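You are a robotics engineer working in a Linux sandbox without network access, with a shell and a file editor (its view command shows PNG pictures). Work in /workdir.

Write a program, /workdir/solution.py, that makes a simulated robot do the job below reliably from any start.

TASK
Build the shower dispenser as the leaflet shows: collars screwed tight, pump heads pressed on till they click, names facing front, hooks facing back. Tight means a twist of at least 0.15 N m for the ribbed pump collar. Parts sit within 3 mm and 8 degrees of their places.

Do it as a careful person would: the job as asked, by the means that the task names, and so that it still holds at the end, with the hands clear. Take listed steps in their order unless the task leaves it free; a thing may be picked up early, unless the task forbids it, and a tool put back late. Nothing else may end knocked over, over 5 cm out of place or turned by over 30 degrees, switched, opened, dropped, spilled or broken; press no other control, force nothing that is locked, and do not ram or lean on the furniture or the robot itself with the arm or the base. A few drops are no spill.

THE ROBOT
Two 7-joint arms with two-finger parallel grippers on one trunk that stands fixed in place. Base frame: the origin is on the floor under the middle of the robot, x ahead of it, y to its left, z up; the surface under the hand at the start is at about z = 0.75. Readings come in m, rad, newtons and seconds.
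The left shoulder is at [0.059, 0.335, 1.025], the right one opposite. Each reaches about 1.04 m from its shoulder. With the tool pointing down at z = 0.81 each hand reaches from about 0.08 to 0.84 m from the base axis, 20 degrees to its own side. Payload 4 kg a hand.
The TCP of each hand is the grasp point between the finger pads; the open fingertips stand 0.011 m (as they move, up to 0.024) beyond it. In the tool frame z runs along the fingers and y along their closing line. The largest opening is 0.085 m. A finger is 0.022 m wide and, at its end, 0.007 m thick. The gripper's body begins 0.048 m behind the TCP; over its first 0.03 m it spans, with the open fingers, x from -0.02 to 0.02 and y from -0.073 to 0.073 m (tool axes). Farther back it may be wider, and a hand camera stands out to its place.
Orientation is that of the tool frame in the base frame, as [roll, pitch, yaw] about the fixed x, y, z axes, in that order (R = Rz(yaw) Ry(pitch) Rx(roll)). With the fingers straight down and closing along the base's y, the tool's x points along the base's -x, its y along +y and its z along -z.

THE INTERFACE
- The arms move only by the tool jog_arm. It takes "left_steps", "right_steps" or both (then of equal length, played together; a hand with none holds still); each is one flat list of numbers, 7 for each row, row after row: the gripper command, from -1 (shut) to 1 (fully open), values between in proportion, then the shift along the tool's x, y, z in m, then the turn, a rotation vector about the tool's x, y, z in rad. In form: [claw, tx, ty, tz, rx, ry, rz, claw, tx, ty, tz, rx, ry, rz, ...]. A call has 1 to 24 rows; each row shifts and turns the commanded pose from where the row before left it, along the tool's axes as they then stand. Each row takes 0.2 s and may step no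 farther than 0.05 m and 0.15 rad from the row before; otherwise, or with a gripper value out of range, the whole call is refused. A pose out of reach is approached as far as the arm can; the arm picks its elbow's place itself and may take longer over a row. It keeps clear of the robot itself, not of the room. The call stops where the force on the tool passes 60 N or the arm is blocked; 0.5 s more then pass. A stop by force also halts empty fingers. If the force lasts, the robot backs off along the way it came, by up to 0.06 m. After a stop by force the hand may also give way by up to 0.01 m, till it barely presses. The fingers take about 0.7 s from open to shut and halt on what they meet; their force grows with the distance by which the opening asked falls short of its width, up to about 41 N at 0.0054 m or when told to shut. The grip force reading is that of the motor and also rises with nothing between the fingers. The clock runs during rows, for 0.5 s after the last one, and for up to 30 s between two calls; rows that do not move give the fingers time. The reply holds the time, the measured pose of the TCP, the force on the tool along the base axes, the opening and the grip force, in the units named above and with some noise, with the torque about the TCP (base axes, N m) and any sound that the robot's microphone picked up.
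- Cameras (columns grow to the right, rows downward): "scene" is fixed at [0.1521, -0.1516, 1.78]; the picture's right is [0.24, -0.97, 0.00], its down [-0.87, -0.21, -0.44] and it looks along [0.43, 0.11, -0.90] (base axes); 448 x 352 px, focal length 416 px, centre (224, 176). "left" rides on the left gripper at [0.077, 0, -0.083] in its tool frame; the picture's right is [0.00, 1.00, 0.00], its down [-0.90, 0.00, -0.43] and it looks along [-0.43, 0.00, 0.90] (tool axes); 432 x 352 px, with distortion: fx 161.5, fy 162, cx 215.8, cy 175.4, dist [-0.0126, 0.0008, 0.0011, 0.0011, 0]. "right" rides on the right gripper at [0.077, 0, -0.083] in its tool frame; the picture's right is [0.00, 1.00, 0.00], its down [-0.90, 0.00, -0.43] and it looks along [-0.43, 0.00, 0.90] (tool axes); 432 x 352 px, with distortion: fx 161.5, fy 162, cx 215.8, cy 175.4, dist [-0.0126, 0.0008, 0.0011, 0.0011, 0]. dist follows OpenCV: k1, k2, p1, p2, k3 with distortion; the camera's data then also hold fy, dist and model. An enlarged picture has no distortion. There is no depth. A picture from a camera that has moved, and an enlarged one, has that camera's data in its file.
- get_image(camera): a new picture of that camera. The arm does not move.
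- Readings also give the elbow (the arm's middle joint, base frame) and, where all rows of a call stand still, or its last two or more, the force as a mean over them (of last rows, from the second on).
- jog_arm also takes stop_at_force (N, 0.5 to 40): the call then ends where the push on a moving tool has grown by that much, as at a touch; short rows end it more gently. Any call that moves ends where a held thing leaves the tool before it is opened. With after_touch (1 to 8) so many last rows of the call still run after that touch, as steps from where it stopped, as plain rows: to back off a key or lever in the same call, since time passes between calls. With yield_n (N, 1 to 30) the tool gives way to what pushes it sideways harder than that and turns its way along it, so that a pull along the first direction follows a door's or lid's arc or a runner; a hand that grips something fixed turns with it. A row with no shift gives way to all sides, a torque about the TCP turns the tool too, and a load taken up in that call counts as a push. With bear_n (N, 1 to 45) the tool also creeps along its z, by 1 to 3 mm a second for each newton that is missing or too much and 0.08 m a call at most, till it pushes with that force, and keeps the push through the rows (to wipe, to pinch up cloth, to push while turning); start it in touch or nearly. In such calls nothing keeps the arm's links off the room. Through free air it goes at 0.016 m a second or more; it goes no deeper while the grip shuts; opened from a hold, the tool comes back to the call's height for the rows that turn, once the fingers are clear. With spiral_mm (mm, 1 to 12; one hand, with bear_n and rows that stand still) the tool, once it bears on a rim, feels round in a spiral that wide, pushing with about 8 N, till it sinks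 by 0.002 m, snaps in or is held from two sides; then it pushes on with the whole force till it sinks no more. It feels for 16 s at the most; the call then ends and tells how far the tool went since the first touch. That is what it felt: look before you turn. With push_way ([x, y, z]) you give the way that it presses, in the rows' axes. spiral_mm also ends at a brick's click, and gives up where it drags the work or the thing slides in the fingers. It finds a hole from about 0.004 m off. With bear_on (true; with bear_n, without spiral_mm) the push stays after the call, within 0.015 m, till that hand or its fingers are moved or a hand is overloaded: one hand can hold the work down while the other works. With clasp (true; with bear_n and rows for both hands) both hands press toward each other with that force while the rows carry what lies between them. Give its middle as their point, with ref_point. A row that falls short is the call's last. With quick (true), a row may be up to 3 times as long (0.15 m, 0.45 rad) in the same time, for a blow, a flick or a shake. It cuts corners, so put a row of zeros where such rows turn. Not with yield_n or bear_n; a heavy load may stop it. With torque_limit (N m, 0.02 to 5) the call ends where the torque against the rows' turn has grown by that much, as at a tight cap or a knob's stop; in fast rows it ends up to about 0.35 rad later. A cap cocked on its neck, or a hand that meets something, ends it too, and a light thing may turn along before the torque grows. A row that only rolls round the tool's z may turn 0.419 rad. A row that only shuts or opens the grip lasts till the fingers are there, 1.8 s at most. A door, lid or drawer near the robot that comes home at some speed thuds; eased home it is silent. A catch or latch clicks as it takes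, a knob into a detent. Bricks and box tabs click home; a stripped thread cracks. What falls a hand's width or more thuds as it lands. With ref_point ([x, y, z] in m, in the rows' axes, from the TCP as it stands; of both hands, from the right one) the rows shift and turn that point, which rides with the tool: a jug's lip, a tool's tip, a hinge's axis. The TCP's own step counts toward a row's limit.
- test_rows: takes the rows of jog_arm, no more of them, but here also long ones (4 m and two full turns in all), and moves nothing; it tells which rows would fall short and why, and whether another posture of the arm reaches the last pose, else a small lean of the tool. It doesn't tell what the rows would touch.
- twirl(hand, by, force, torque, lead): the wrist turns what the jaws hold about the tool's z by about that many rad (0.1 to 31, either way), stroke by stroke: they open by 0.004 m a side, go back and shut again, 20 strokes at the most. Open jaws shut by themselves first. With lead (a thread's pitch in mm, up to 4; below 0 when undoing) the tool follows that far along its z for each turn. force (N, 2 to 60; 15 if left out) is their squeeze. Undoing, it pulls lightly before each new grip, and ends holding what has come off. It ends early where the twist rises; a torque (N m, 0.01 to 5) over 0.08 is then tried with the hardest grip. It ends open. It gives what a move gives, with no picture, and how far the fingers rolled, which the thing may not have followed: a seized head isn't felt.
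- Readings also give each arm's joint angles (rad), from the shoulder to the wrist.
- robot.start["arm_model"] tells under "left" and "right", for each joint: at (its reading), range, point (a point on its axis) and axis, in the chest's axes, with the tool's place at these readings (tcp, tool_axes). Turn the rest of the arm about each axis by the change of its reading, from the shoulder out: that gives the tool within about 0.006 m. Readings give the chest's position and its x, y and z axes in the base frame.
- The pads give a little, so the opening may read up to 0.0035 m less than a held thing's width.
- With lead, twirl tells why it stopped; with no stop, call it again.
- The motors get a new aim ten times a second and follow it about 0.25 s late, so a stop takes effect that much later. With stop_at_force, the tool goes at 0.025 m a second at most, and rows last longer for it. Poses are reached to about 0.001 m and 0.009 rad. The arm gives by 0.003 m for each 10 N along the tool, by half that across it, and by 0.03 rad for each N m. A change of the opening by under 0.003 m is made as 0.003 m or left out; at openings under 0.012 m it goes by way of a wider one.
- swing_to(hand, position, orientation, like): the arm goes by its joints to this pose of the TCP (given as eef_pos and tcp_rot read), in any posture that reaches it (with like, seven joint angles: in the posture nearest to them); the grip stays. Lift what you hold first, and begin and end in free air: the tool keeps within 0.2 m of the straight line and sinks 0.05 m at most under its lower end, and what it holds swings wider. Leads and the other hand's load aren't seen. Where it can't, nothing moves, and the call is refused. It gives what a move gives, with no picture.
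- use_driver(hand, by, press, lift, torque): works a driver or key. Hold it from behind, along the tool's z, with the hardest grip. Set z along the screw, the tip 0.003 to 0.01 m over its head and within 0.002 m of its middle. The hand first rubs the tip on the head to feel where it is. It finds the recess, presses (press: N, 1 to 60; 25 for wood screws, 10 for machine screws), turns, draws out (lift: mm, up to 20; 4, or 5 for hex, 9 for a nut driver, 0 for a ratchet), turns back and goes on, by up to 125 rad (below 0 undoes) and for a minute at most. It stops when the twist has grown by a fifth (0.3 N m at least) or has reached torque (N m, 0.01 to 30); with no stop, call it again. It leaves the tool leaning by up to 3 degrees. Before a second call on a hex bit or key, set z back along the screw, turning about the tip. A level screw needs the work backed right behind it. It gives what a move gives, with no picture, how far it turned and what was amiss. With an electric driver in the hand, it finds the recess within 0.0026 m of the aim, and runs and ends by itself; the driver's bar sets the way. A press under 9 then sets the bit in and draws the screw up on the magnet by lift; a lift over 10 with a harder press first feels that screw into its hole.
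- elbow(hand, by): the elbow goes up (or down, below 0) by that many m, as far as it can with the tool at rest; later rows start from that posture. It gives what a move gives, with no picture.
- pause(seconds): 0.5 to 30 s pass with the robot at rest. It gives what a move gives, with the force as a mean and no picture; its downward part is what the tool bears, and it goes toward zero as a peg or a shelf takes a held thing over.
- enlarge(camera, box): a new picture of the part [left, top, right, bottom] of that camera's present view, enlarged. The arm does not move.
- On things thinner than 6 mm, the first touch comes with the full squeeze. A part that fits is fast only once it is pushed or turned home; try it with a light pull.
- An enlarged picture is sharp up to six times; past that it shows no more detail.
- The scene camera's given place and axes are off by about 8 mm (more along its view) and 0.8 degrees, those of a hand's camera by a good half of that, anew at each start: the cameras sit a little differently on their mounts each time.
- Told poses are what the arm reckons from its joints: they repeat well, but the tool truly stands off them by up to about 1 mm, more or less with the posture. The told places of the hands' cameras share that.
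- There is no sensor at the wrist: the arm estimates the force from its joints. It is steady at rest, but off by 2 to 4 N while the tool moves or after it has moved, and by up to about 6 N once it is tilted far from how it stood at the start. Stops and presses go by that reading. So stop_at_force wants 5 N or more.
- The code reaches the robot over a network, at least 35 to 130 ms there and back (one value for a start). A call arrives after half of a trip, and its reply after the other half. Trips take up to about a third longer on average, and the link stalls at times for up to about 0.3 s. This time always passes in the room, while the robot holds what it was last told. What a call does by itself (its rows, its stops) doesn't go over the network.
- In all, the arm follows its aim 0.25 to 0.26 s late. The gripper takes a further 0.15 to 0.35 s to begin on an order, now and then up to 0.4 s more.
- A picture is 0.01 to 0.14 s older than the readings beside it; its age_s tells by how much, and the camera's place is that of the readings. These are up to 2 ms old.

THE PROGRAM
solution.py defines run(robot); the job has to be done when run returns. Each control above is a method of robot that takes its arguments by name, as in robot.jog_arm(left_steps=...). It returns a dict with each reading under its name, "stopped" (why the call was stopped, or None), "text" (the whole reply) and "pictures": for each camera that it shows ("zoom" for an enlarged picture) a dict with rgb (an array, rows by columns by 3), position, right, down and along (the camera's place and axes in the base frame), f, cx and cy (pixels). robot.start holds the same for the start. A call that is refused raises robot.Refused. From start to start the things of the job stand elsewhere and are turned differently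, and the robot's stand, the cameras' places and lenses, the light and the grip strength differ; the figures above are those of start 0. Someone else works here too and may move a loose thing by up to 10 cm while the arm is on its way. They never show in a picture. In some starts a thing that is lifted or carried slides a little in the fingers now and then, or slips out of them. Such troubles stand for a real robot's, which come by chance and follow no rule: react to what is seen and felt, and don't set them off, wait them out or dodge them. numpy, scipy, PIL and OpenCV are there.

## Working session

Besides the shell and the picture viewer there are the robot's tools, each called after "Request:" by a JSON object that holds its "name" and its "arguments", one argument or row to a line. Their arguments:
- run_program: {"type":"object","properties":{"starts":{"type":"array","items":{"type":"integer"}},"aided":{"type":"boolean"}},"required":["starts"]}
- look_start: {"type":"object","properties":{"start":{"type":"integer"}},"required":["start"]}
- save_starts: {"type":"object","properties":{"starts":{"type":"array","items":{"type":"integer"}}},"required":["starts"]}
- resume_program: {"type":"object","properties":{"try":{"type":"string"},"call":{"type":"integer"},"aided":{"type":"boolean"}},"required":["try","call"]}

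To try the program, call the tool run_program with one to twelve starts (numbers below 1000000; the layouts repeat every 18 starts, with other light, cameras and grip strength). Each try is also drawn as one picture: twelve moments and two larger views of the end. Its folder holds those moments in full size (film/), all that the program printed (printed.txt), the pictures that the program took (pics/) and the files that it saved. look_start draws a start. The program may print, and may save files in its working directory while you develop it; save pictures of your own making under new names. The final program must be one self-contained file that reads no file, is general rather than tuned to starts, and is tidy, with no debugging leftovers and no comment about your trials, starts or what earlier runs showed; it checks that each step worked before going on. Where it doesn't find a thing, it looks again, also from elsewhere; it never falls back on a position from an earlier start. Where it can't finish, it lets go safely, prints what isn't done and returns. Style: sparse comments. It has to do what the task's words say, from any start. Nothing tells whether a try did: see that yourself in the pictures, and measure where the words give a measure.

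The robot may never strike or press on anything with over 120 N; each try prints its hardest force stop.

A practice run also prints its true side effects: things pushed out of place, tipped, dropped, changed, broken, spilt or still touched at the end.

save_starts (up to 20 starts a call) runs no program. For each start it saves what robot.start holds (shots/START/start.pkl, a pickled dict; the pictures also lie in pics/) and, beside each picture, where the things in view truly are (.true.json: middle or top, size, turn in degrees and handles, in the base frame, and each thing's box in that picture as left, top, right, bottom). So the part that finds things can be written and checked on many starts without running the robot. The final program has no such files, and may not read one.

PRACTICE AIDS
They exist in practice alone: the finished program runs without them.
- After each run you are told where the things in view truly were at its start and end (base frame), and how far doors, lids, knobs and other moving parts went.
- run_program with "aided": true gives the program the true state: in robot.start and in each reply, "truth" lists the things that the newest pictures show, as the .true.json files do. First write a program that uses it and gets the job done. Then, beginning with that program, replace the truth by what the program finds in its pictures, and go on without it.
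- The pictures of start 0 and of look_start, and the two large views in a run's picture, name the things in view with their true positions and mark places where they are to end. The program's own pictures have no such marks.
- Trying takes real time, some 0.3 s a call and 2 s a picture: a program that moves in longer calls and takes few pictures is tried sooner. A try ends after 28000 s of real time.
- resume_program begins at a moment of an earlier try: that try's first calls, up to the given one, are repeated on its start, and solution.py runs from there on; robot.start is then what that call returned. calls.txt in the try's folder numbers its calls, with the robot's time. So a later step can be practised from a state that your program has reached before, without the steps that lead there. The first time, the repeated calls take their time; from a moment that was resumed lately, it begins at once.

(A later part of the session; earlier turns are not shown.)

Request:
{"name": "run_program", "arguments": {
  "starts": [144,145,146,147,148,149,150,151,152,153,154,155]
}}

```text
start 144: the program ran to its end; ended at 1243 s after 674 calls; force stops 0; side effects: none; picture: runs/027_start144/film.png
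truly, at the start (base frame, m): orange dispenser bottle middle [0.606, 0.144, 0.803], turned -131.0 degrees; neck seal middle [0.535, 0.215, 0.775], turned -90.0 degrees; dispenser pump middle [0.44, -0.315, 0.814], turned -90.0 degrees; orange name plate middle [0.455, 0.055, 0.78], turned -90.0 degrees; green dispenser bottle middle [0.594, 0.059, 0.803], turned 144.0 degrees; neck seal middle [0.535, 0.135, 0.775], turned -90.0 degrees; dispenser pump middle [0.44, -0.395, 0.814], turned -90.0 degrees; green name plate middle [0.455, 0.215, 0.78], turned -90.0 degrees; blue dispenser bottle middle [0.689, 0.312, 0.8], turned -139.0 degrees; neck seal middle [0.535, 0.055, 0.775], turned -90.0 degrees; dispenser pump middle [0.44, -0.475, 0.814], turned -90.0 degrees; blue name plate middle [0.455, 0.135, 0.78], turned -90.0 degrees; hanging hook middle [0.679, -0.355, 0.814], turned -90.0 degrees; hanging hook middle [0.679, -0.435, 0.814], turned -90.0 degrees; ribbed pump collar middle [0.59, -0.315, 0.769], turned -90.0 degrees; pump head middle [0.507, -0.315, 0.77], turned -90.0 degrees
truly, at the end (base frame, m): orange dispenser bottle middle [0.546, -0.053, 0.811], turned -89.0 degrees; neck seal middle [0.546, -0.053, 0.852], turned -88.0 degrees; orange name plate middle [0.5, -0.055, 0.784], turned -88.0 degrees; green dispenser bottle middle [0.548, -0.121, 0.811], turned -179.0 degrees; neck seal middle [0.547, -0.12, 0.852], turned -84.0 degrees; green name plate middle [0.5, -0.122, 0.784], turned -88.0 degrees; blue dispenser bottle middle [0.549, -0.189, 0.811], turned -179.0 degrees; neck seal middle [0.549, -0.189, 0.852], turned -124.0 degrees; dispenser pump middle [0.55, -0.189, 0.837], turned -101.0 degrees; blue name plate middle [0.502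, -0.191, 0.784], turned -88.0 degrees; hanging hook middle [0.573, -0.007, 0.822], turned -88.0 degrees; hanging hook middle [0.579, -0.232, 0.822], turned -88.0 degrees; ribbed pump collar middle [0.546, -0.053, 0.853], turned 72.0 degrees; pump head middle [0.533, -0.053, 0.89], turned -89.0 degrees; ribbed pump collar middle [0.548, -0.121, 0.853], turned 72.0 degrees; ribbed pump collar middle [0.549, -0.189, 0.853], turned 85.0 degrees
real 2865 cpu 132

start 145: the program ran to its end; ended at 1131 s after 609 calls; force stops 0; side effects: none; picture: runs/027_start145/film.png
truly, at the start (base frame, m): orange dispenser bottle middle [0.689, 0.394, 0.803], turned 2.0 degrees; neck seal middle [0.535, 0.315, 0.775], turned -90.0 degrees; dispenser pump middle [0.44, -0.215, 0.814], turned -90.0 degrees; orange name plate middle [0.455, 0.155, 0.78], turned -90.0 degrees; green dispenser bottle middle [0.65, 0.155, 0.803], turned -90.0 degrees; neck seal middle [0.535, 0.235, 0.775], turned -90.0 degrees; dispenser pump middle [0.44, -0.295, 0.814], turned -90.0 degrees; green name plate middle [0.455, 0.315, 0.78], turned -90.0 degrees; blue dispenser bottle middle [0.623, 0.291, 0.803], turned -166.0 degrees; neck seal middle [0.535, 0.155, 0.775], turned -90.0 degrees; dispenser pump middle [0.44, -0.375, 0.814], turned -90.0 degrees; blue name plate middle [0.455, 0.235, 0.78], turned -90.0 degrees; hanging hook middle [0.679, -0.255, 0.814], turned -90.0 degrees; hanging hook middle [0.679, -0.335, 0.814], turned -90.0 degrees; ribbed pump collar middle [0.59, -0.215, 0.769], turned -90.0 degrees; pump head middle [0.507, -0.215, 0.77], turned -90.0 degrees
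truly, at the end (base frame, m): orange dispenser bottle middle [0.543, 0.046, 0.811], turned 1.0 degrees; neck seal middle [0.543, 0.045, 0.852], turned -115.0 degrees; dispenser pump middle [0.543, 0.046, 0.837], turned -99.0 degrees; orange name plate middle [0.497, 0.045, 0.784], turned -89.0 degrees; green dispenser bottle middle [0.544, -0.022, 0.811], turned -89.0 degrees; neck seal middle [0.544, -0.022, 0.852], turned -108.0 degrees; dispenser pump middle [0.544, -0.022, 0.837], turned -93.0 degrees; green name plate middle [0.498, -0.023, 0.784], turned -89.0 degrees; blue dispenser bottle middle [0.545, -0.09, 0.811], turned -179.0 degrees; neck seal middle [0.545, -0.09, 0.852], turned -83.0 degrees; dispenser pump middle [0.546, -0.09, 0.837], turned -84.0 degrees; blue name plate middle [0.499, -0.091, 0.784], turned -89.0 degrees; hanging hook middle [0.572, 0.092, 0.821], turned -89.0 degrees; hanging hook middle [0.577, -0.134, 0.821], turned -89.0 degrees; ribbed pump collar middle [0.543, 0.046, 0.853], turned 80.0 degrees; pump head middle [0.531, 0.046, 0.891], turned -89.0 degrees
real 2372 cpu 107

start 146: the program ran to its end; ended at 1125 s after 584 calls; force stops 0; side effects: none; picture: runs/027_start146/film.png
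truly, at the start (base frame, m): orange dispenser bottle middle [0.405, 0.117, 0.803], turned -133.0 degrees; neck seal middle [0.535, 0.265, 0.775], turned -90.0 degrees; dispenser pump middle [0.44, -0.265, 0.814], turned -90.0 degrees; orange name plate middle [0.455, 0.105, 0.78], turned -90.0 degrees; green dispenser bottle middle [0.65, 0.105, 0.803], turned -90.0 degrees; neck seal middle [0.535, 0.185, 0.775], turned -90.0 degrees; dispenser pump middle [0.44, -0.345, 0.814], turned -90.0 degrees; green name plate middle [0.455, 0.265, 0.78], turned -90.0 degrees; blue dispenser bottle middle [0.429, 0.364, 0.799], turned 139.0 degrees; neck seal middle [0.535, 0.105, 0.775], turned -90.0 degrees; dispenser pump middle [0.44, -0.425, 0.814], turned -90.0 degrees; blue name plate middle [0.455, 0.185, 0.78], turned -90.0 degrees; hanging hook middle [0.679, -0.305, 0.814], turned -90.0 degrees; hanging hook middle [0.679, -0.385, 0.814], turned -90.0 degrees; ribbed pump collar middle [0.59, -0.265, 0.769], turned -90.0 degrees; pump head middle [0.507, -0.265, 0.77], turned -90.0 degrees
truly, at the end (base frame, m): orange dispenser bottle middle [0.543, -0.007, 0.811], turned -88.0 degrees; neck seal middle [0.543, -0.007, 0.852], turned -59.0 degrees; dispenser pump middle [0.543, -0.006, 0.837], turned -59.0 degrees; orange name plate middle [0.497, -0.009, 0.784], turned -88.0 degrees; green dispenser bottle middle [0.546, -0.075, 0.811], turned -87.0 degrees; neck seal middle [0.546, -0.075, 0.852], turned -98.0 degrees; dispenser pump middle [0.546, -0.074, 0.837], turned -87.0 degrees; green name plate middle [0.5, -0.076, 0.784], turned -88.0 degrees; blue dispenser bottle middle [0.549, -0.143, 0.811], turned -178.0 degrees; neck seal middle [0.549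, -0.143, 0.852], turned -128.0 degrees; dispenser pump middle [0.549, -0.143, 0.837], turned -103.0 degrees; blue name plate middle [0.503, -0.144, 0.784], turned -88.0 degrees; hanging hook middle [0.571, 0.04, 0.822], turned -88.0 degrees; hanging hook middle [0.58, -0.186, 0.822], turned -88.0 degrees; ribbed pump collar middle [0.543, -0.007, 0.853], turned 74.0 degrees; pump head middle [0.531, -0.007, 0.891], turned -88.0 degrees
real 2273 cpu 111

start 147: the program ran to its end; ended at 1145 s after 612 calls; force stops 0; side effects: none; picture: runs/027_start147/film.png
truly, at the start (base frame, m): orange dispenser bottle middle [0.664, 0.327, 0.803], turned -132.0 degrees; neck seal middle [0.535, 0.365, 0.775], turned -90.0 degrees; dispenser pump middle [0.44, -0.165, 0.814], turned -90.0 degrees; orange name plate middle [0.455, 0.205, 0.78], turned -90.0 degrees; green dispenser bottle middle [0.4, 0.21, 0.803], turned 144.0 degrees; neck seal middle [0.535, 0.285, 0.775], turned -90.0 degrees; dispenser pump middle [0.44, -0.245, 0.814], turned -90.0 degrees; green name plate middle [0.455, 0.365, 0.78], turned -90.0 degrees; blue dispenser bottle middle [0.63, 0.441, 0.803], turned -85.0 degrees; neck seal middle [0.535, 0.205, 0.775], turned -90.0 degrees; dispenser pump middle [0.44, -0.325, 0.814], turned -90.0 degrees; blue name plate middle [0.455, 0.285, 0.78], turned -90.0 degrees; hanging hook middle [0.679, -0.205, 0.814], turned -90.0 degrees; hanging hook middle [0.679, -0.285, 0.814], turned -90.0 degrees; ribbed pump collar middle [0.59, -0.165, 0.769], turned -90.0 degrees; pump head middle [0.507, -0.165, 0.77], turned -90.0 degrees
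truly, at the end (base frame, m): orange dispenser bottle middle [0.544, 0.094, 0.811], turned -91.0 degrees; neck seal middle [0.544, 0.094, 0.852], turned -92.0 degrees; dispenser pump middle [0.545, 0.095, 0.837], turned -76.0 degrees; orange name plate middle [0.497, 0.094, 0.784], turned -90.0 degrees; green dispenser bottle middle [0.544, 0.026, 0.811], turned 179.0 degrees; neck seal middle [0.543, 0.026, 0.852], turned -111.0 degrees; dispenser pump middle [0.544, 0.026, 0.837], turned -112.0 degrees; green name plate middle [0.496, 0.026, 0.784], turned -90.0 degrees; blue dispenser bottle middle [0.544, -0.042, 0.811], turned -91.0 degrees; neck seal middle [0.543, -0.043, 0.852], turned -84.0 degrees; dispenser pump middle [0.544, -0.042, 0.837], turned -85.0 degrees; blue name plate middle [0.497, -0.042, 0.784], turned -90.0 degrees; hanging hook middle [0.574, 0.139, 0.821], turned -90.0 degrees; hanging hook middle [0.573, -0.087, 0.822], turned -90.0 degrees; ribbed pump collar middle [0.544, 0.094, 0.853], turned 73.0 degrees; pump head middle [0.532, 0.094, 0.891], turned -90.0 degrees
real 2423 cpu 111

start 148: the program ran to its end; ended at 1887 s after 1025 calls; force stops 0; side effects: none; picture: runs/027_start148/film.png
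truly, at the start (base frame, m): orange dispenser bottle middle [0.702, 0.295, 0.803], turned -86.0 degrees; neck seal middle [0.535, 0.365, 0.775], turned -90.0 degrees; dispenser pump middle [0.44, -0.165, 0.814], turned -90.0 degrees; orange name plate middle [0.455, 0.205, 0.78], turned -90.0 degrees; green dispenser bottle middle [0.65, 0.205, 0.803], turned -90.0 degrees; neck seal middle [0.535, 0.285, 0.775], turned -90.0 degrees; dispenser pump middle [0.44, -0.245, 0.814], turned -90.0 degrees; green name plate middle [0.455, 0.365, 0.78], turned -90.0 degrees; blue dispenser bottle middle [0.585, 0.23, 0.803], turned 180.0 degrees; neck seal middle [0.535, 0.205, 0.775], turned -90.0 degrees; dispenser pump middle [0.44, -0.325, 0.814], turned -90.0 degrees; blue name plate middle [0.455, 0.285, 0.78], turned -90.0 degrees; hanging hook middle [0.679, -0.205, 0.814], turned -90.0 degrees; hanging hook middle [0.679, -0.285, 0.814], turned -90.0 degrees; ribbed pump collar middle [0.59, -0.165, 0.769], turned -90.0 degrees; pump head middle [0.507, -0.165, 0.77], turned -90.0 degrees
truly, at the end (base frame, m): orange dispenser bottle middle [0.543, 0.1, 0.811], turned -89.0 degrees; neck seal middle [0.543, 0.099, 0.852], turned 101.0 degrees; orange name plate middle [0.497, 0.099, 0.784], turned -90.0 degrees; green dispenser bottle middle [0.543, 0.031, 0.811], turned 180.0 degrees; neck seal middle [0.543, 0.031, 0.852], turned -91.0 degrees; dispenser pump middle [0.544, 0.032, 0.837], turned -92.0 degrees; green name plate middle [0.497, 0.031, 0.784], turned -89.0 degrees; blue dispenser bottle middle [0.544, -0.037, 0.811], turned -179.0 degrees; neck seal middle [0.543, -0.037, 0.852], turned -74.0 degrees; dispenser pump middle [0.544, -0.036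, 0.837], turned -75.0 degrees; blue name plate middle [0.497, -0.037, 0.784], turned -90.0 degrees; hanging hook middle [0.573, 0.145, 0.821], turned -89.0 degrees; hanging hook middle [0.574, -0.081, 0.822], turned -90.0 degrees; ribbed pump collar middle [0.543, 0.1, 0.853], turned 79.0 degrees; pump head middle [0.531, 0.099, 0.891], turned -90.0 degrees; ribbed pump collar middle [0.543, 0.031, 0.853], turned 75.0 degrees
Looking again, as the blue bottle has slipped out.
Looking again, as the blue bottle isn't where it was.
Looking again, as the green bottle doesn't go in.
Looking again, as the neck seal isn't in its seat.
Looking again, as the pump has slipped out.
real 3596 cpu 210

start 149: the program ran to its end; ended at 1253 s after 685 calls; force stops 0; side effects: none; picture: runs/027_start149/film.png
truly, at the start (base frame, m): orange dispenser bottle middle [0.696, 0.302, 0.803], turned 30.0 degrees; neck seal middle [0.535, 0.365, 0.775], turned -90.0 degrees; dispenser pump middle [0.44, -0.165, 0.814], turned -90.0 degrees; orange name plate middle [0.455, 0.205, 0.78], turned -90.0 degrees; green dispenser bottle middle [0.629, 0.209, 0.803], turned 165.0 degrees; neck seal middle [0.535, 0.285, 0.775], turned -90.0 degrees; dispenser pump middle [0.44, -0.245, 0.814], turned -90.0 degrees; green name plate middle [0.455, 0.365, 0.78], turned -90.0 degrees; blue dispenser bottle middle [0.65, 0.419, 0.803], turned -111.0 degrees; neck seal middle [0.535, 0.205, 0.775], turned -90.0 degrees; dispenser pump middle [0.44, -0.325, 0.814], turned -90.0 degrees; blue name plate middle [0.455, 0.285, 0.78], turned -90.0 degrees; hanging hook middle [0.679, -0.205, 0.814], turned -90.0 degrees; hanging hook middle [0.679, -0.285, 0.814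], turned -90.0 degrees; ribbed pump collar middle [0.59, -0.165, 0.769], turned -90.0 degrees; pump head middle [0.507, -0.165, 0.77], turned -90.0 degrees
truly, at the end (base frame, m): orange dispenser bottle middle [0.542, 0.094, 0.811], turned 1.0 degrees; neck seal middle [0.542, 0.094, 0.852], turned -84.0 degrees; dispenser pump middle [0.543, 0.094, 0.837], turned -85.0 degrees; orange name plate middle [0.496, 0.094, 0.784], turned -89.0 degrees; green dispenser bottle middle [0.544, 0.027, 0.811], turned -180.0 degrees; neck seal middle [0.543, 0.027, 0.852], turned -96.0 degrees; dispenser pump middle [0.544, 0.027, 0.837], turned -94.0 degrees; green name plate middle [0.497, 0.027, 0.784], turned -89.0 degrees; blue dispenser bottle middle [0.544, -0.042, 0.811], turned -89.0 degrees; neck seal middle [0.544, -0.042, 0.852], turned -99.0 degrees; dispenser pump middle [0.544, -0.042, 0.837], turned -92.0 degrees; blue name plate middle [0.498, -0.042, 0.784], turned -89.0 degrees; hanging hook middle [0.572, 0.141, 0.821], turned -89.0 degrees; hanging hook middle [0.575, -0.085, 0.821], turned -89.0 degrees; ribbed pump collar middle [0.542, 0.094, 0.853], turned 67.0 degrees; pump head middle [0.53, 0.094, 0.892], turned -89.0 degrees
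Looking again, as the blue name plate has slipped out.
real 2578 cpu 119

start 150: the program ran to its end; ended at 1202 s after 655 calls; force stops 0; side effects: none; picture: runs/027_start150/film.png
truly, at the start (base frame, m): orange dispenser bottle middle [0.656, 0.353, 0.773], turned 118.0 degrees; neck seal middle [0.535, 0.215, 0.775], turned -90.0 degrees; dispenser pump middle [0.44, -0.315, 0.814], turned -90.0 degrees; orange name plate middle [0.455, 0.055, 0.78], turned -90.0 degrees; green dispenser bottle middle [0.602, 0.057, 0.803], turned 130.0 degrees; neck seal middle [0.535, 0.135, 0.775], turned -90.0 degrees; dispenser pump middle [0.44, -0.395, 0.814], turned -90.0 degrees; green name plate middle [0.455, 0.215, 0.78], turned -90.0 degrees; blue dispenser bottle middle [0.534, 0.271, 0.803], turned 81.0 degrees; neck seal middle [0.535, 0.055, 0.775], turned -90.0 degrees; dispenser pump middle [0.44, -0.475, 0.814], turned -90.0 degrees; blue name plate middle [0.455, 0.135, 0.78], turned -90.0 degrees; hanging hook middle [0.679, -0.355, 0.814], turned -90.0 degrees; hanging hook middle [0.68, -0.435, 0.814], turned -90.0 degrees; ribbed pump collar middle [0.59, -0.315, 0.769], turned -90.0 degrees; pump head middle [0.507, -0.315, 0.77], turned -90.0 degrees
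truly, at the end (base frame, m): orange dispenser bottle middle [0.546, -0.055, 0.811], turned -180.0 degrees; neck seal middle [0.546, -0.055, 0.852], turned -68.0 degrees; dispenser pump middle [0.547, -0.054, 0.837], turned -68.0 degrees; orange name plate middle [0.499, -0.056, 0.784], turned -90.0 degrees; green dispenser bottle middle [0.546, -0.123, 0.811], turned 90.0 degrees; neck seal middle [0.545, -0.123, 0.852], turned -122.0 degrees; dispenser pump middle [0.545, -0.123, 0.837], turned -100.0 degrees; green name plate middle [0.5, -0.124, 0.784], turned -90.0 degrees; blue dispenser bottle middle [0.546, -0.191, 0.811], turned 90.0 degrees; neck seal middle [0.545, -0.191, 0.852], turned -107.0 degrees; dispenser pump middle [0.546, -0.191, 0.837], turned -93.0 degrees; blue name plate middle [0.5, -0.192, 0.784], turned -90.0 degrees; hanging hook middle [0.576, -0.01, 0.821], turned -90.0 degrees; hanging hook middle [0.576, -0.236, 0.821], turned -90.0 degrees; ribbed pump collar middle [0.546, -0.055, 0.853], turned 76.0 degrees; pump head middle [0.534, -0.054, 0.89], turned -90.0 degrees
real 2642 cpu 121

start 151: the program ran to its end; ended at 1087 s after 597 calls; force stops 0; side effects: none; picture: runs/027_start151/film.png
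truly, at the start (base frame, m): orange dispenser bottle middle [0.65, 0.235, 0.803], turned -90.0 degrees; neck seal middle [0.535, 0.315, 0.775], turned -90.0 degrees; dispenser pump middle [0.44, -0.215, 0.814], turned -90.0 degrees; orange name plate middle [0.455, 0.155, 0.78], turned -90.0 degrees; green dispenser bottle middle [0.65, 0.155, 0.803], turned -90.0 degrees; neck seal middle [0.535, 0.235, 0.775], turned -90.0 degrees; dispenser pump middle [0.44, -0.295, 0.814], turned -90.0 degrees; green name plate middle [0.455, 0.315, 0.78], turned -90.0 degrees; blue dispenser bottle middle [0.65, 0.391, 0.803], turned -76.0 degrees; neck seal middle [0.535, 0.155, 0.775], turned -90.0 degrees; dispenser pump middle [0.44, -0.375, 0.814], turned -90.0 degrees; blue name plate middle [0.455, 0.235, 0.78], turned -90.0 degrees; hanging hook middle [0.679, -0.255, 0.814], turned -90.0 degrees; hanging hook middle [0.679, -0.335, 0.814], turned -90.0 degrees; ribbed pump collar middle [0.59, -0.215, 0.769], turned -90.0 degrees; pump head middle [0.507, -0.215, 0.77], turned -90.0 degrees
truly, at the end (base frame, m): orange dispenser bottle middle [0.54, 0.043, 0.811], turned -88.0 degrees; neck seal middle [0.54, 0.042, 0.852], turned -74.0 degrees; orange name plate middle [0.493, 0.041, 0.784], turned -87.0 degrees; green dispenser bottle middle [0.543, -0.025, 0.811], turned -87.0 degrees; neck seal middle [0.543, -0.025, 0.852], turned -87.0 degrees; dispenser pump middle [0.543, -0.025, 0.837], turned -88.0 degrees; green name plate middle [0.497, -0.027, 0.784], turned -87.0 degrees; blue dispenser bottle middle [0.546, -0.093, 0.811], turned -87.0 degrees; neck seal middle [0.546, -0.093, 0.852], turned -73.0 degrees; dispenser pump middle [0.547, -0.093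, 0.837], turned -59.0 degrees; blue name plate middle [0.5, -0.095, 0.784], turned -87.0 degrees; hanging hook middle [0.568, 0.09, 0.821], turned -87.0 degrees; hanging hook middle [0.579, -0.136, 0.821], turned -87.0 degrees; ribbed pump collar middle [0.54, 0.043, 0.853], turned 76.0 degrees; pump head middle [0.527, 0.042, 0.891], turned -88.0 degrees; ribbed pump collar middle [0.543, -0.025, 0.853], turned 79.0 degrees
real 2158 cpu 103

start 152: the program ran to its end; ended at 1230 s after 679 calls; force stops 0; side effects: none; picture: runs/027_start152/film.png
truly, at the start (base frame, m): orange dispenser bottle middle [0.587, 0.16, 0.803], turned -81.0 degrees; neck seal middle [0.535, 0.215, 0.775], turned -90.0 degrees; dispenser pump middle [0.44, -0.315, 0.814], turned -90.0 degrees; orange name plate middle [0.455, 0.055, 0.78], turned -90.0 degrees; green dispenser bottle middle [0.65, 0.055, 0.803], turned -90.0 degrees; neck seal middle [0.535, 0.135, 0.775], turned -90.0 degrees; dispenser pump middle [0.44, -0.395, 0.814], turned -90.0 degrees; green name plate middle [0.455, 0.215, 0.78], turned -90.0 degrees; blue dispenser bottle middle [0.676, 0.359, 0.773], turned -173.0 degrees; neck seal middle [0.535, 0.055, 0.775], turned -90.0 degrees; dispenser pump middle [0.44, -0.475, 0.814], turned -90.0 degrees; blue name plate middle [0.455, 0.135, 0.78], turned -90.0 degrees; hanging hook middle [0.679, -0.355, 0.814], turned -90.0 degrees; hanging hook middle [0.68, -0.435, 0.814], turned -90.0 degrees; ribbed pump collar middle [0.59, -0.315, 0.769], turned -90.0 degrees; pump head middle [0.507, -0.315, 0.77], turned -90.0 degrees
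truly, at the end (base frame, m): orange dispenser bottle middle [0.542, -0.055, 0.811], turned -90.0 degrees; neck seal middle [0.542, -0.055, 0.852], turned -88.0 degrees; orange name plate middle [0.495, -0.053, 0.784], turned -90.0 degrees; green dispenser bottle middle [0.542, -0.123, 0.811], turned -91.0 degrees; neck seal middle [0.542, -0.123, 0.852], turned -83.0 degrees; green name plate middle [0.496, -0.121, 0.784], turned -90.0 degrees; blue dispenser bottle middle [0.541, -0.191, 0.811], turned 90.0 degrees; neck seal middle [0.541, -0.19, 0.852], turned -91.0 degrees; dispenser pump middle [0.541, -0.19, 0.837], turned -78.0 degrees; blue name plate middle [0.495, -0.19, 0.784], turned -90.0 degrees; hanging hook middle [0.573, -0.01, 0.821], turned -90.0 degrees; hanging hook middle [0.572, -0.235, 0.821], turned -90.0 degrees; ribbed pump collar middle [0.542, -0.055, 0.853], turned 73.0 degrees; pump head middle [0.53, -0.055, 0.891], turned -90.0 degrees; ribbed pump collar middle [0.542, -0.123, 0.853], turned 70.0 degrees; ribbed pump collar middle [0.541, -0.191, 0.853], turned 85.0 degrees
Looking again, as the blue bottle has slipped out.
Looking again, as the blue bottle isn't where it was.
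real 2497 cpu 124

start 153: the program ran to its end; ended at 1183 s after 642 calls; force stops 0; side effects: none; picture: runs/027_start153/film.png
truly, at the start (base frame, m): orange dispenser bottle middle [0.587, 0.391, 0.803], turned -109.0 degrees; neck seal middle [0.535, 0.315, 0.775], turned -90.0 degrees; dispenser pump middle [0.44, -0.215, 0.814], turned -90.0 degrees; orange name plate middle [0.455, 0.155, 0.78], turned -90.0 degrees; green dispenser bottle middle [0.669, 0.158, 0.803], turned -96.0 degrees; neck seal middle [0.535, 0.235, 0.775], turned -90.0 degrees; dispenser pump middle [0.44, -0.295, 0.814], turned -90.0 degrees; green name plate middle [0.455, 0.315, 0.78], turned -90.0 degrees; blue dispenser bottle middle [0.698, 0.26, 0.803], turned 36.0 degrees; neck seal middle [0.535, 0.155, 0.775], turned -90.0 degrees; dispenser pump middle [0.44, -0.375, 0.814], turned -90.0 degrees; blue name plate middle [0.455, 0.235, 0.78], turned -90.0 degrees; hanging hook middle [0.679, -0.255, 0.814], turned -90.0 degrees; hanging hook middle [0.679, -0.335, 0.814], turned -90.0 degrees; ribbed pump collar middle [0.59, -0.215, 0.769], turned -90.0 degrees; pump head middle [0.507, -0.215, 0.77], turned -90.0 degrees
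truly, at the end (base frame, m): orange dispenser bottle middle [0.545, 0.046, 0.811], turned -89.0 degrees; neck seal middle [0.545, 0.046, 0.852], turned -84.0 degrees; orange name plate middle [0.498, 0.044, 0.784], turned -89.0 degrees; green dispenser bottle middle [0.546, -0.023, 0.811], turned -89.0 degrees; neck seal middle [0.546, -0.023, 0.852], turned -84.0 degrees; dispenser pump middle [0.546, -0.022, 0.837], turned -86.0 degrees; green name plate middle [0.5, -0.024, 0.784], turned -89.0 degrees; blue dispenser bottle middle [0.548, -0.091, 0.811], turned 1.0 degrees; neck seal middle [0.548, -0.09, 0.852], turned -66.0 degrees; dispenser pump middle [0.548, -0.09, 0.837], turned -88.0 degrees; blue name plate middle [0.501, -0.092, 0.784], turned -89.0 degrees; hanging hook middle [0.573, 0.092, 0.822], turned -89.0 degrees; hanging hook middle [0.579, -0.134, 0.821], turned -88.0 degrees; ribbed pump collar middle [0.545, 0.046, 0.853], turned 79.0 degrees; pump head middle [0.533, 0.046, 0.891], turned -89.0 degrees; ribbed pump collar middle [0.546, -0.023, 0.853], turned 70.0 degrees
real 2635 cpu 108

start 154: the program ran to its end; ended at 1183 s after 614 calls; force stops 0; side effects: none; picture: runs/027_start154/film.png
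truly, at the start (base frame, m): orange dispenser bottle middle [0.625, 0.391, 0.803], turned -110.0 degrees; neck seal middle [0.535, 0.315, 0.775], turned -90.0 degrees; dispenser pump middle [0.44, -0.215, 0.814], turned -90.0 degrees; orange name plate middle [0.455, 0.155, 0.78], turned -90.0 degrees; green dispenser bottle middle [0.595, 0.161, 0.803], turned 25.0 degrees; neck seal middle [0.535, 0.235, 0.775], turned -90.0 degrees; dispenser pump middle [0.44, -0.295, 0.814], turned -90.0 degrees; green name plate middle [0.455, 0.315, 0.78], turned -90.0 degrees; blue dispenser bottle middle [0.467, 0.387, 0.803], turned 105.0 degrees; neck seal middle [0.535, 0.155, 0.775], turned -90.0 degrees; dispenser pump middle [0.44, -0.375, 0.814], turned -90.0 degrees; blue name plate middle [0.455, 0.235, 0.78], turned -90.0 degrees; hanging hook middle [0.679, -0.255, 0.814], turned -90.0 degrees; hanging hook middle [0.679, -0.335, 0.814], turned -90.0 degrees; ribbed pump collar middle [0.59, -0.215, 0.769], turned -90.0 degrees; pump head middle [0.507, -0.215, 0.77], turned -90.0 degrees
truly, at the end (base frame, m): orange dispenser bottle middle [0.543, 0.044, 0.811], turned -90.0 degrees; neck seal middle [0.543, 0.043, 0.852], turned -89.0 degrees; dispenser pump middle [0.543, 0.044, 0.837], turned -91.0 degrees; orange name plate middle [0.497, 0.044, 0.784], turned -90.0 degrees; green dispenser bottle middle [0.543, -0.024, 0.811], turned 0.0 degrees; neck seal middle [0.543, -0.024, 0.852], turned -72.0 degrees; dispenser pump middle [0.543, -0.024, 0.837], turned -93.0 degrees; green name plate middle [0.497, -0.023, 0.784], turned -90.0 degrees; blue dispenser bottle middle [0.543, -0.092, 0.811], turned -90.0 degrees; neck seal middle [0.543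, -0.093, 0.852], turned -78.0 degrees; dispenser pump middle [0.543, -0.092, 0.837], turned -82.0 degrees; blue name plate middle [0.497, -0.092, 0.784], turned -90.0 degrees; hanging hook middle [0.573, 0.09, 0.822], turned -90.0 degrees; hanging hook middle [0.574, -0.136, 0.821], turned -90.0 degrees; ribbed pump collar middle [0.543, 0.044, 0.853], turned 78.0 degrees; pump head middle [0.531, 0.044, 0.891], turned -90.0 degrees
real 2422 cpu 117

start 155: the program ran to its end; ended at 1240 s after 679 calls; force stops 0; side effects: none; picture: runs/027_start155/film.png
truly, at the start (base frame, m): orange dispenser bottle middle [0.657, 0.26, 0.803], turned -150.0 degrees; neck seal middle [0.535, 0.265, 0.775], turned -90.0 degrees; dispenser pump middle [0.44, -0.265, 0.814], turned -90.0 degrees; orange name plate middle [0.455, 0.105, 0.78], turned -90.0 degrees; green dispenser bottle middle [0.756, 0.176, 0.793], turned 97.0 degrees; neck seal middle [0.535, 0.185, 0.775], turned -90.0 degrees; dispenser pump middle [0.44, -0.345, 0.814], turned -90.0 degrees; green name plate middle [0.455, 0.265, 0.78], turned -90.0 degrees; blue dispenser bottle middle [0.402, 0.235, 0.803], turned 21.0 degrees; neck seal middle [0.535, 0.105, 0.775], turned -90.0 degrees; dispenser pump middle [0.44, -0.425, 0.814], turned -90.0 degrees; blue name plate middle [0.455, 0.185, 0.78], turned -90.0 degrees; hanging hook middle [0.679, -0.305, 0.814], turned -90.0 degrees; hanging hook middle [0.679, -0.385, 0.814], turned -90.0 degrees; ribbed pump collar middle [0.59, -0.265, 0.769], turned -90.0 degrees; pump head middle [0.507, -0.265, 0.77], turned -90.0 degrees
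truly, at the end (base frame, m): orange dispenser bottle middle [0.542, -0.006, 0.811], turned -177.0 degrees; neck seal middle [0.543, -0.006, 0.852], turned -84.0 degrees; orange name plate middle [0.495, -0.007, 0.784], turned -88.0 degrees; green dispenser bottle middle [0.545, -0.073, 0.811], turned -178.0 degrees; neck seal middle [0.545, -0.074, 0.852], turned -85.0 degrees; green name plate middle [0.498, -0.074, 0.784], turned -88.0 degrees; blue dispenser bottle middle [0.547, -0.141, 0.811], turned 2.0 degrees; neck seal middle [0.546, -0.141, 0.852], turned -101.0 degrees; dispenser pump middle [0.547, -0.141, 0.837], turned -86.0 degrees; blue name plate middle [0.5, -0.142, 0.784], turned -88.0 degrees; hanging hook middle [0.571, 0.041, 0.821], turned -88.0 degrees; hanging hook middle [0.578, -0.185, 0.822], turned -88.0 degrees; ribbed pump collar middle [0.542, -0.006, 0.853], turned 82.0 degrees; pump head middle [0.53, -0.006, 0.891], turned -89.0 degrees; ribbed pump collar middle [0.545, -0.073, 0.853], turned 80.0 degrees; ribbed pump collar middle [0.547, -0.141, 0.853], turned 91.0 degrees
real 2673 cpu 106
```

```bash
cd /workdir && ls runs/027_start144 runs/027_start144/film && for d in runs/027_*; do echo $d snaps $(grep -c snap $d/log.txt) screw $(grep 'screw over' $d/log.txt | awk '{print $NF}' | tr '\n' ' ') T $(grep -B1 'screw over' $d/log.txt | grep -o "T[0-9.]*" | tr '\n' ' ') crack $(grep -c -i 'crack' $d/log.txt) thud $(grep -c -i 'thud' $d/log.txt); done; python3 -c "
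from PIL import Image
im=Image.open('runs/027_start148/film.png');print(im.size)"
```

```text
runs/027_start144:
calls.txt
film
film.png
log.pkl
log.txt
pics
printed.txt
solution.py

runs/027_start144/film:
00_0s.png
01_41s.png
02_65s.png
03_132s.png
04_220s.png
05_310s.png
06_387s.png
07_537s.png
08_744s.png
09_973s.png
10_1082s.png
11_1243s.png
runs/027_start144 snaps 3 screw -4.2 0.3 -3.3 T T0.86 T0.74 T0.50 crack 0 thud 0
runs/027_start145 snaps 3 screw -3.9 -3.3 -1.0 T T0.54 T0.68 T0.77 crack 0 thud 0
runs/027_start146 snaps 3 screw -2.2 0.1 -3.1 T T0.83 T0.66 T0.77 crack 0 thud 0
runs/027_start147 snaps 3 screw -2.9 -2.3 -0.5 T T0.56 T0.70 T0.66 crack 0 thud 0
runs/027_start148 snaps 3 screw 0.2 -1.6 -1.1 T T0.53 T0.54 T0.59 crack 0 thud 0
runs/027_start149 snaps 3 screw -0.7 -1.9 -0.2 T T0.68 T0.69 T0.66 crack 0 thud 0
runs/027_start150 snaps 3 screw -1.6 -1.0 -1.6 T T0.64 T0.63 T0.60 crack 0 thud 0
runs/027_start151 snaps 3 screw -2.1 -2.1 -1.6 T T0.86 T0.56 T0.84 crack 0 thud 0
runs/027_start152 snaps 3 screw -1.5 -2.1 -3.0 T T0.57 T0.65 T0.75 crack 0 thud 0
runs/027_start153 snaps 3 screw -2.7 -5.0 -6.5 T T0.67 T0.87 T0.72 crack 0 thud 0
runs/027_start154 snaps 3 screw -1.8 0.0 0.3 T T0.81 T0.74 T0.48 crack 0 thud 0
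runs/027_start155 snaps 3 screw -0.8 0.7 -0.3 T T0.50 T0.83 T0.88 crack 0 thud 0
(1280, 1000)
```

View /workdir/runs/027_start148/film.png

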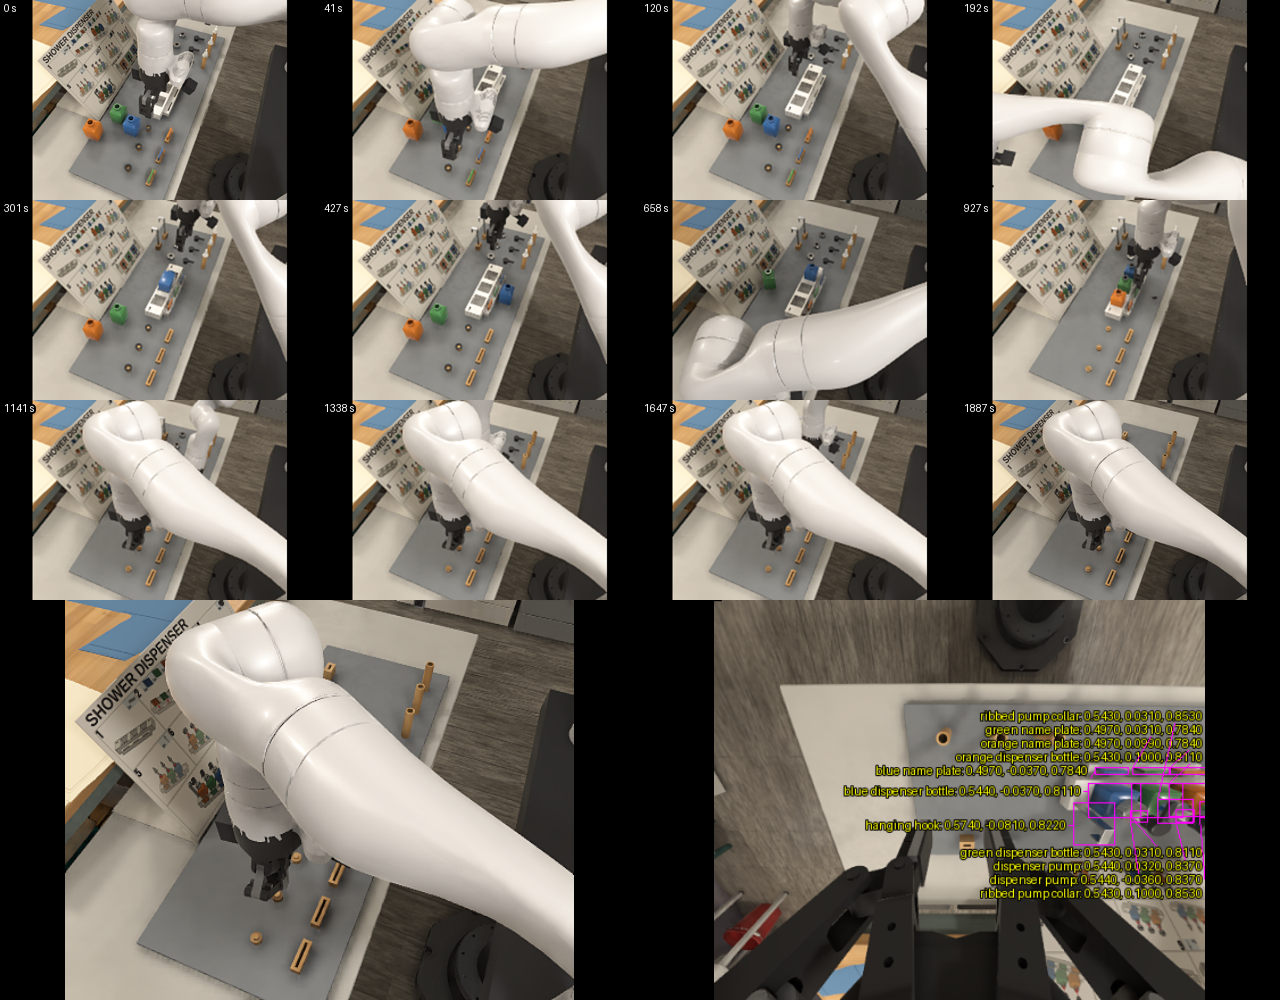

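```bash
cd /workdir && sed -n '/mount_part l bottle -1/,/mount_part r pump 0/p' runs/027_start148/log.txt | cut -c1-230 | head -150
```

```text
136/47 *mount_part l bottle -1 t=272
136/47  *pick l blue bottle[584.9 229.9 760.6|-0.1 -0.1 -0.6]q0.63 t=272
140/48   look_closely blue bottle[583.8 232.4 759.5|0.4 0.6 0.4]q0.70 -> None
146/49   LIH blue bottle q0.64 [-0.0 -1.8 60.6|180.0 0.3 -0.2] w45.9
146/49  *put l -1 t=290
147/49    > jog_arm  [547.    1.8 901.5] w28.9 F [1.1, 0.2, -1.1] ['stopped in row 15 (left hand): the held thing left the tool; the commanded pose is now the measured one']
147/49    !! aim_at the blue bottle has slipped out w28.9 [547.0 1.8 901.5|-179.9 0.7 -75.4]
147/49   !! put the blue bottle has slipped out w28.9 [547.0 1.8 901.5|-179.9 0.7 -75.4]
148/49  *search l bottle blue [547.    1.8 901.5] 0.2050 t=295
148/49   *survey l [ 407.  -138.2] [687.  141.8] 0.2050 bottle t=295
157/53    spot 9.8s (blue bottle[538.3 47.3 816.9|91.2 0.8 1.4]q0.49 blue bottle[507.3 -42.6 774.0|173.2 86.7 172.0]q0.14 blue bottle[506.9 65.6 774.0|176.0 85.7 176.8]q0.14 blue bottle[494.5 -31.0 749.7|-0.1 0.6 49.6]q0.03)
157/53  *pick l blue bottle[538.3 47.3 816.9|91.2 0.8 1.4]q0.49 90 t=309
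159/54   look_closely blue bottle[538.7 46.9 816.0|90.5 0.8 1.0]q0.67 -> None
162/55   look_closely blue bottle[539.5 47.7 816.7|90.1 0.1 0.9]q0.57 -> None
167/56   LIH blue bottle q0.61 [-34.3 -0.6 4.5|-89.9 0.5 -90.0] w45.9
167/56  *put_down l None t=335
167/56   free_place None -> ([700.1 26.2 782.3|90.0 0.0 -90.0] R)
169/57   LIH blue bottle q0.51 [-33.4 -0.1 4.3|-89.8 0.6 -89.8] w45.9
173/57   > jog_arm 5 [667.7  26.7 787.1] w45.9 F [0.1, 0.3, 1.4] ['touch']
174/57   > jog_arm 5 [668.2  26.3 787.1] w45.9 F [-0.1, -0.3, 0.2] ['touch']
176/57  *pick l blue bottle[701.6 26.4 782.3|90.0 0.0 -90.0]q0.51 40 t=353
178/58   look_closely blue bottle[700.3 27.9 785.1|93.8 1.0 -89.6]q0.55 -> None
182/59   look_closely blue bottle[698.2 28.3 785.5|92.1 -0.2 -90.2]q0.51 -> None
190/60   LIH blue bottle q0.33 [23.4 -1.5 35.2|-140.0 0.1 89.8] w45.9
190/60  *put_down l None t=378
190/60   free_place None -> ([431.4 26.2 759.3|0.0 0.0 90.0] R)
193/61   LIH blue bottle q0.48 [26.0 -2.2 26.4|-125.0 0.0 89.7] w45.9
195/61   > jog_arm 5 [425.3  27.2 800.2] w45.9 F [-0.3, 0.4, 1.0] ['touch']
196/61   > jog_arm 5 [425.3  27.2 800.2] w45.9 F [-0.2, 0.0, 1.6] ['touch']
198/61  *pick l blue bottle[431.9 25.0 759.3|0.0 0.0 90.0]q0.48 t=396
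202/62    !! look_closely the blue bottle isn't where it was w58.1 [432.8 24.1 885.4|179.9 -0.2 -90.1]
202/62   !! pick the blue bottle isn't where it was w58.1 [432.8 24.1 885.4|179.9 -0.2 -90.1]
203/62  *search l bottle blue [432.8  24.1 885.4] 0.2200 t=406
203/62   *survey l [ 292.8 -115.9] [572.8 164.1] 0.2200 bottle t=406
212/66    spot 4.7s (blue bottle[452.4 27.4 759.9|0.1 -0.3 -0.1]q0.59 blue bottle[490.3 -33.6 749.4|0.2 0.2 0.1]q0.03 blue bottle[510.3 65.8 786.5|141.3 88.2 43.0]q0.00)
212/66  *pick l blue bottle[452.4 27.4 759.9|0.1 -0.3 -0.1]q0.59 t=420
216/67   look_closely blue bottle[451.1 28.5 760.3|-0.3 0.7 -0.0]q0.71 -> None
221/68   LIH blue bottle q0.57 [0.2 -2.0 61.3|-179.7 0.0 0.1] w45.9
221/68  *put l -1 t=442
223/69    base True q0.53 [542.4 26.3 793.3|0.0 0.0 0.1]
224/70    LIH blue bottle q0.57 [-0.6 -0.8 61.4|-179.7 0.1 0.2] w45.9
224/70   seat [542.5 -41.7 767.3|0.0 0.0 0.1]
226/70    > jog_arm 6 [541.9 -42.6 829.1] w45.9 F [0.4, 0.1, -0.4] ['touch']
226/70   lower_in over 0.4 off [-0.2 -0.2]
229/71   inspect blue bottle[542.2 -41.9 767.5|0.0 0.1 0.3]q0.68 -> True
229/71 *mount_part l bottle 0 t=456
229/71  *pick l green bottle[649.4 205.4 761.4|0.2 -0.1 -0.1]q0.58 t=456
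232/72   look_closely green bottle[651.1 206.8 760.4|0.7 -0.4 0.3]q0.60 -> None
238/73   LIH green bottle q0.57 [0.5 -0.4 62.6|179.9 -0.1 -90.0] w45.9
238/73  *put l 0 t=470
240/74    base True q0.63 [542.4 26.4 793.3|0.0 0.0 0.1]
241/75    LIH green bottle q0.12 [0.4 -2.7 62.6|179.9 0.1 -90.0] w45.9
241/75   seat [542.4 26.4 767.3|0.0 0.0 0.1]
252/75    > jog_arm 6 [541.2  22.9 852.4] w45.9 F [-0.4, 1.1, -1.1] ['touch']
253/76    LIH green bottle q0.24 [1.0 -0.9 62.7|179.8 -0.1 -90.1] w45.9
256/76    > jog_arm 6 [541.3  27.5 851.7] w45.9 F [-0.8, 0.7, 0.5] ['touch']
259/76    > jog_arm 6 [541.3  27.4 851.6] w45.9 F [-0.6, -1.1, -1.2] ['touch']
262/76    > jog_arm 6 [541.   27.8 851.9] w45.9 F [0.3, 0.5, 0.3] ['touch']
265/76    > jog_arm 6 [540.2  26.7 851.5] w45.9 F [1.2, 0.0, 0.0] ['touch']
268/76    > jog_arm 6 [541.1  25.9 851.1] w45.9 F [-0.3, 0.4, 0.0] ['touch']
271/76    > jog_arm 6 [541.2  26.4 851.2] w45.9 F [-0.9, 0.4, 0.2] ['touch']
272/77    LIH green bottle q0.16 [0.9 -0.9 62.6|179.8 -0.1 -90.1] w45.9
275/77    > jog_arm 6 [541.6  27.9 854.4] w45.9 F [-1.7, 1.8, -0.1] ['touch']
278/77    > jog_arm 6 [541.1  28.3 851.9] w45.9 F [-0.5, 1.8, -0.1] ['touch']
281/77    > jog_arm 6 [539.9  27.9 851.7] w45.9 F [-1.1, -0.3, 0.7] ['touch']
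283/77    > jog_arm 6 [539.7  27.9 851.8] w45.9 F [-0.2, 0.3, -0.7] ['touch']
286/77    > jog_arm 6 [539.7  26.8 851.6] w45.9 F [0.2, -0.4, 0.1] ['touch']
290/77    > jog_arm 6 [540.2  25.9 850.6] w45.9 F [-1.2, -1.0, 1.7] ['touch']
291/78    LIH green bottle q0.18 [0.9 -0.5 62.6|179.8 -0.3 -90.1] w45.9
294/78    > jog_arm 6 [540.9  24.9 850.6] w45.9 F [-0.4, 0.5, 0.5] ['touch']
297/78    > jog_arm 6 [541.2  25.4 850.7] w45.9 F [-0.3, 0.7, 0.6] ['touch']
300/78    > jog_arm 6 [542.1  25.8 854.9] w45.9 F [-1.7, -0.4, -0.2] ['touch']
303/78    > jog_arm 6 [541.4  27.1 854.2] w45.9 F [-2.4, 0.4, -2.3] ['touch']
306/78    > jog_arm 6 [543.7  28.5 856.2] w45.9 F [-0.1, 0.5, 0.0] ['touch']
309/78    > jog_arm 6 [541.7  29.2 854.6] w45.9 F [-0.4, 0.2, -0.5] ['touch']
310/79    LIH green bottle q0.25 [0.4 -0.6 62.3|179.8 -0.4 -90.1] w45.9
313/79    > jog_arm 6 [541.2  28.4 851.9] w45.9 F [-0.3, 0.2, 2.4] ['touch']
316/79    > jog_arm 6 [540.5  27.7 851.7] w45.9 F [-1.1, -0.8, 0.0] ['touch']
319/79    > jog_arm 6 [540.2  27.5 851.5] w45.9 F [0.6, -0.4, -1.0] ['touch']
322/79    > jog_arm 6 [539.7  26.5 851.1] w45.9 F [0.3, -0.2, -0.8] ['touch']
325/79    > jog_arm 6 [539.5  25.4 850.6] w45.9 F [1.0, 0.7, -1.1] ['touch']
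328/79    > jog_arm 6 [539.5  24.8 850.5] w45.9 F [0.7, -0.1, -0.5] ['touch']
329/80    LIH green bottle q0.18 [0.3 -1.1 62.1|179.8 -0.3 -90.2] w45.9
332/80    > jog_arm 6 [540.2  24.1 850.1] w45.9 F [-0.9, 0.3, 0.8] ['touch']
335/80    > jog_arm 6 [540.9  22.9 849.6] w45.9 F [-1.2, 0.8, -0.1] ['touch']
338/80    > jog_arm 6 [542.   23.7 854.7] w45.9 F [-2.0, 0.1, -0.3] ['touch']
341/80    > jog_arm 6 [541.9  24.7 854.6] w45.9 F [-2.6, 1.2, 0.1] ['touch']
344/80    > jog_arm 6 [543.5  26.4 856.1] w45.9 F [-1.1, 1.0, 0.5] ['touch']
347/80    > jog_arm 6 [543.4  27.1 856. ] w45.9 F [-0.4, 0.1, -0.8] ['touch']
348/81    LIH green bottle q0.18 [0.3 -0.7 62.0|179.8 -0.2 -90.2] w45.9
349/81    !! lower_in the green bottle doesn't go in w45.9 [542.8 27.3 858.5|-179.4 0.0 -89.9]
349/81   !! put the green bottle doesn't go in w45.9 [542.8 27.3 858.5|-179.4 0.0 -89.9]
349/81  *put_down l t=614
349/81   free_place None -> ([656.4 26.2 759.3|0.0 0.0 -60.0] R)
351/82   LIH green bottle q0.17 [0.4 -0.2 62.2|179.8 -0.2 -90.2] w45.9
353/82   > jog_arm 5 [657.   26.4 822.1] w45.9 F [0.1, 0.2, -0.1] ['touch']
354/82   > jog_arm 5 [656.9  26.6 822. ] w45.9 F [0.5, 0.3, 0.2] ['touch']
356/82  *search l bottle green [542.8  27.3 858.5] 0.2050 t=627
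356/82   *survey l [ 402.8 -112.7] [682.8 167.3] 0.2050 bottle t=627
365/86    spot 3.5s (green bottle[680.1 39.8 759.9|-0.1 0.0 30.4]q0.18 green bottle[488.7 -26.8 769.3|-62.0 88.0 28.2]q0.02)
365/86   *survey l [ 351.4 -133.8] [811.4 596.2] 0.2050 bottle t=640
395/101    spot 25.4s (green bottle[688.7 45.0 760.5|-0.2 -0.5 30.9]q0.52 green bottle[767.3 183.3 772.2|123.4 89.7 24.2]q0.06 green bottle[728.7 -73.0 783.8|-76.5 87.6 -83.6]q0.05)
395/101  *pick l green bottle[688.7 45.0 760.5|-0.2 -0.5 30.9]q0.52 t=685
398/102   look_closely green bottle[688.9 46.9 759.4|0.6 -0.4 30.3]q0.67 -> None
404/103   LIH green bottle q0.64 [-0.4 -0.5 61.2|-179.9 -0.6 -90.0] w45.9
404/103  *put l 0 t=726
406/104    base True q0.56 [540.5 30.3 793.3|0.0 0.0 0.3]
407/105    LIH green bottle q0.58 [0.0 0.4 61.3|-179.9 -0.6 -90.0] w45.9
407/105   seat [540.5 30.3 767.3|0.0 0.0 0.3]
410/105    > jog_arm 6 [540.8  30.5 829. ] w45.9 F [0.1, 1.0, -0.2] ['touch']
410/105   lower_in over 0.4 off [ 0.4 -0.2]
413/106   inspect green bottle[541.6 30.7 767.5|0.2 0.0 0.3]q0.66 -> True
413/106 *mount_part l bottle 1 t=741
413/106  *pick l orange bottle[701.8 295.6 760.9|0.1 -0.3 3.9]q0.58 t=741
416/107   look_closely orange bottle[702.2 296.7 760.6|0.7 -0.0 4.1]q0.67 -> None
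422/108   LIH orange bottle q0.58 [-0.1 -0.7 61.6|-179.9 0.0 -89.8] w45.9
422/108  *put l 1 t=755
424/109    base True q0.61 [541.0 30.7 793.3|0.0 0.0 0.3]
425/110    LIH orange bottle q0.55 [0.1 -0.8 61.8|-180.0 0.2 -89.8] w45.9
425/110   seat [540.6 98.7 767.3|0.0 0.0 0.3]
428/110    > jog_arm 6 [539.8  98.7 830.2] w45.9 F [0.4, -0.4, 1.1] ['touch']
428/110   lower_in over 1.1 off [-0.2 -0. ]
431/111   inspect orange bottle[540.5 98.9 767.4|0.0 -0.0 0.5]q0.65 -> True
431/111 *mount_part l neck seal -1 t=771
431/111  *pick l neck seal[534.8 205.5 769.2|-0.0 0.0 -0.0]q0.66 t=771
434/112   look_closely neck seal[534.8 205.4 769.3|-0.0 0.0 -0.0]q0.87 -> None
440/113   LIH neck seal q0.86 [-0.5 0.2 27.7|-179.9 -0.1 179.9] w21.9
440/113  *put l -1 t=784
442/114    base True q0.59 [540.2 29.3 793.3|0.0 0.0 0.2]
443/115    LIH neck seal q0.82 [-0.7 0.1 27.7|-179.9 -0.1 179.9] w21.9
443/115   seat [540.5 -39.1 846.3|0.0 0.0 0.2]
446/115    > jog_arm 6 [540.8 -39.4 876.5] w21.9 F [-0.1, -0.2, 0.1] ['touch']
446/115   lower_in over 2.5 off [ 1.  -0.2]
451/115    > jog_arm 6 [541.  -39.3 880.1] w0.0 F [-0.8, -0.1, 0.8] ['touch']
452/115    > jog_arm 6 [541.2 -39.7 880.1] w0.0 F [0.1, -0.2, 0.2] ['touch']
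453/115    > jog_arm 15 [541.2 -39.7 880.1] w0.0 F [-0.4, 0.1, 0.3] ['touch']
455/115    > jog_arm 6 [540.5 -38.9 879.9] w0.0 F [-0.2, 0.9, -0.7] ['touch']
456/115    > jog_arm 6 [540.7 -39.1 879.9] w0.0 F [-0.1, 1.2, 0.1] ['touch']
457/115   press neck seal[540.5 -39.1 846.3|0.0 0.0 0.2]q0.82 -> -0.0004
458/116   inspect neck seal[541.2 -39.2 846.3|0.0 0.0 0.2]q0.84 -> True
458/116 *mount_part l neck seal 0 t=812
458/116  *pick l neck seal[534.9 285.5 769.1|-0.1 0.1 -0.0]q0.66 t=812
461/117   look_closely neck seal[534.7 285.6 769.3|-0.1 0.1 -0.0]q0.87 -> None
467/118   LIH neck seal q0.85 [0.1 0.3 27.3|-179.9 0.2 179.9] w21.9
467/118  *put l 0 t=825
470/119    base True q0.63 [540.3 29.4 793.3|0.0 0.0 0.2]
471/120    LIH neck seal q0.82 [-0.1 0.2 27.4|-179.9 0.2 179.9] w21.9
471/120   seat [540.9 29.4 846.3|0.0 0.0 0.2]
474/120    > jog_arm 6 [541.   28.5 876.9] w21.9 F [-0.3, -0.1, 0.5] ['touch']
474/120   lower_in over 3.2 off [ 0.  -0.9]
```

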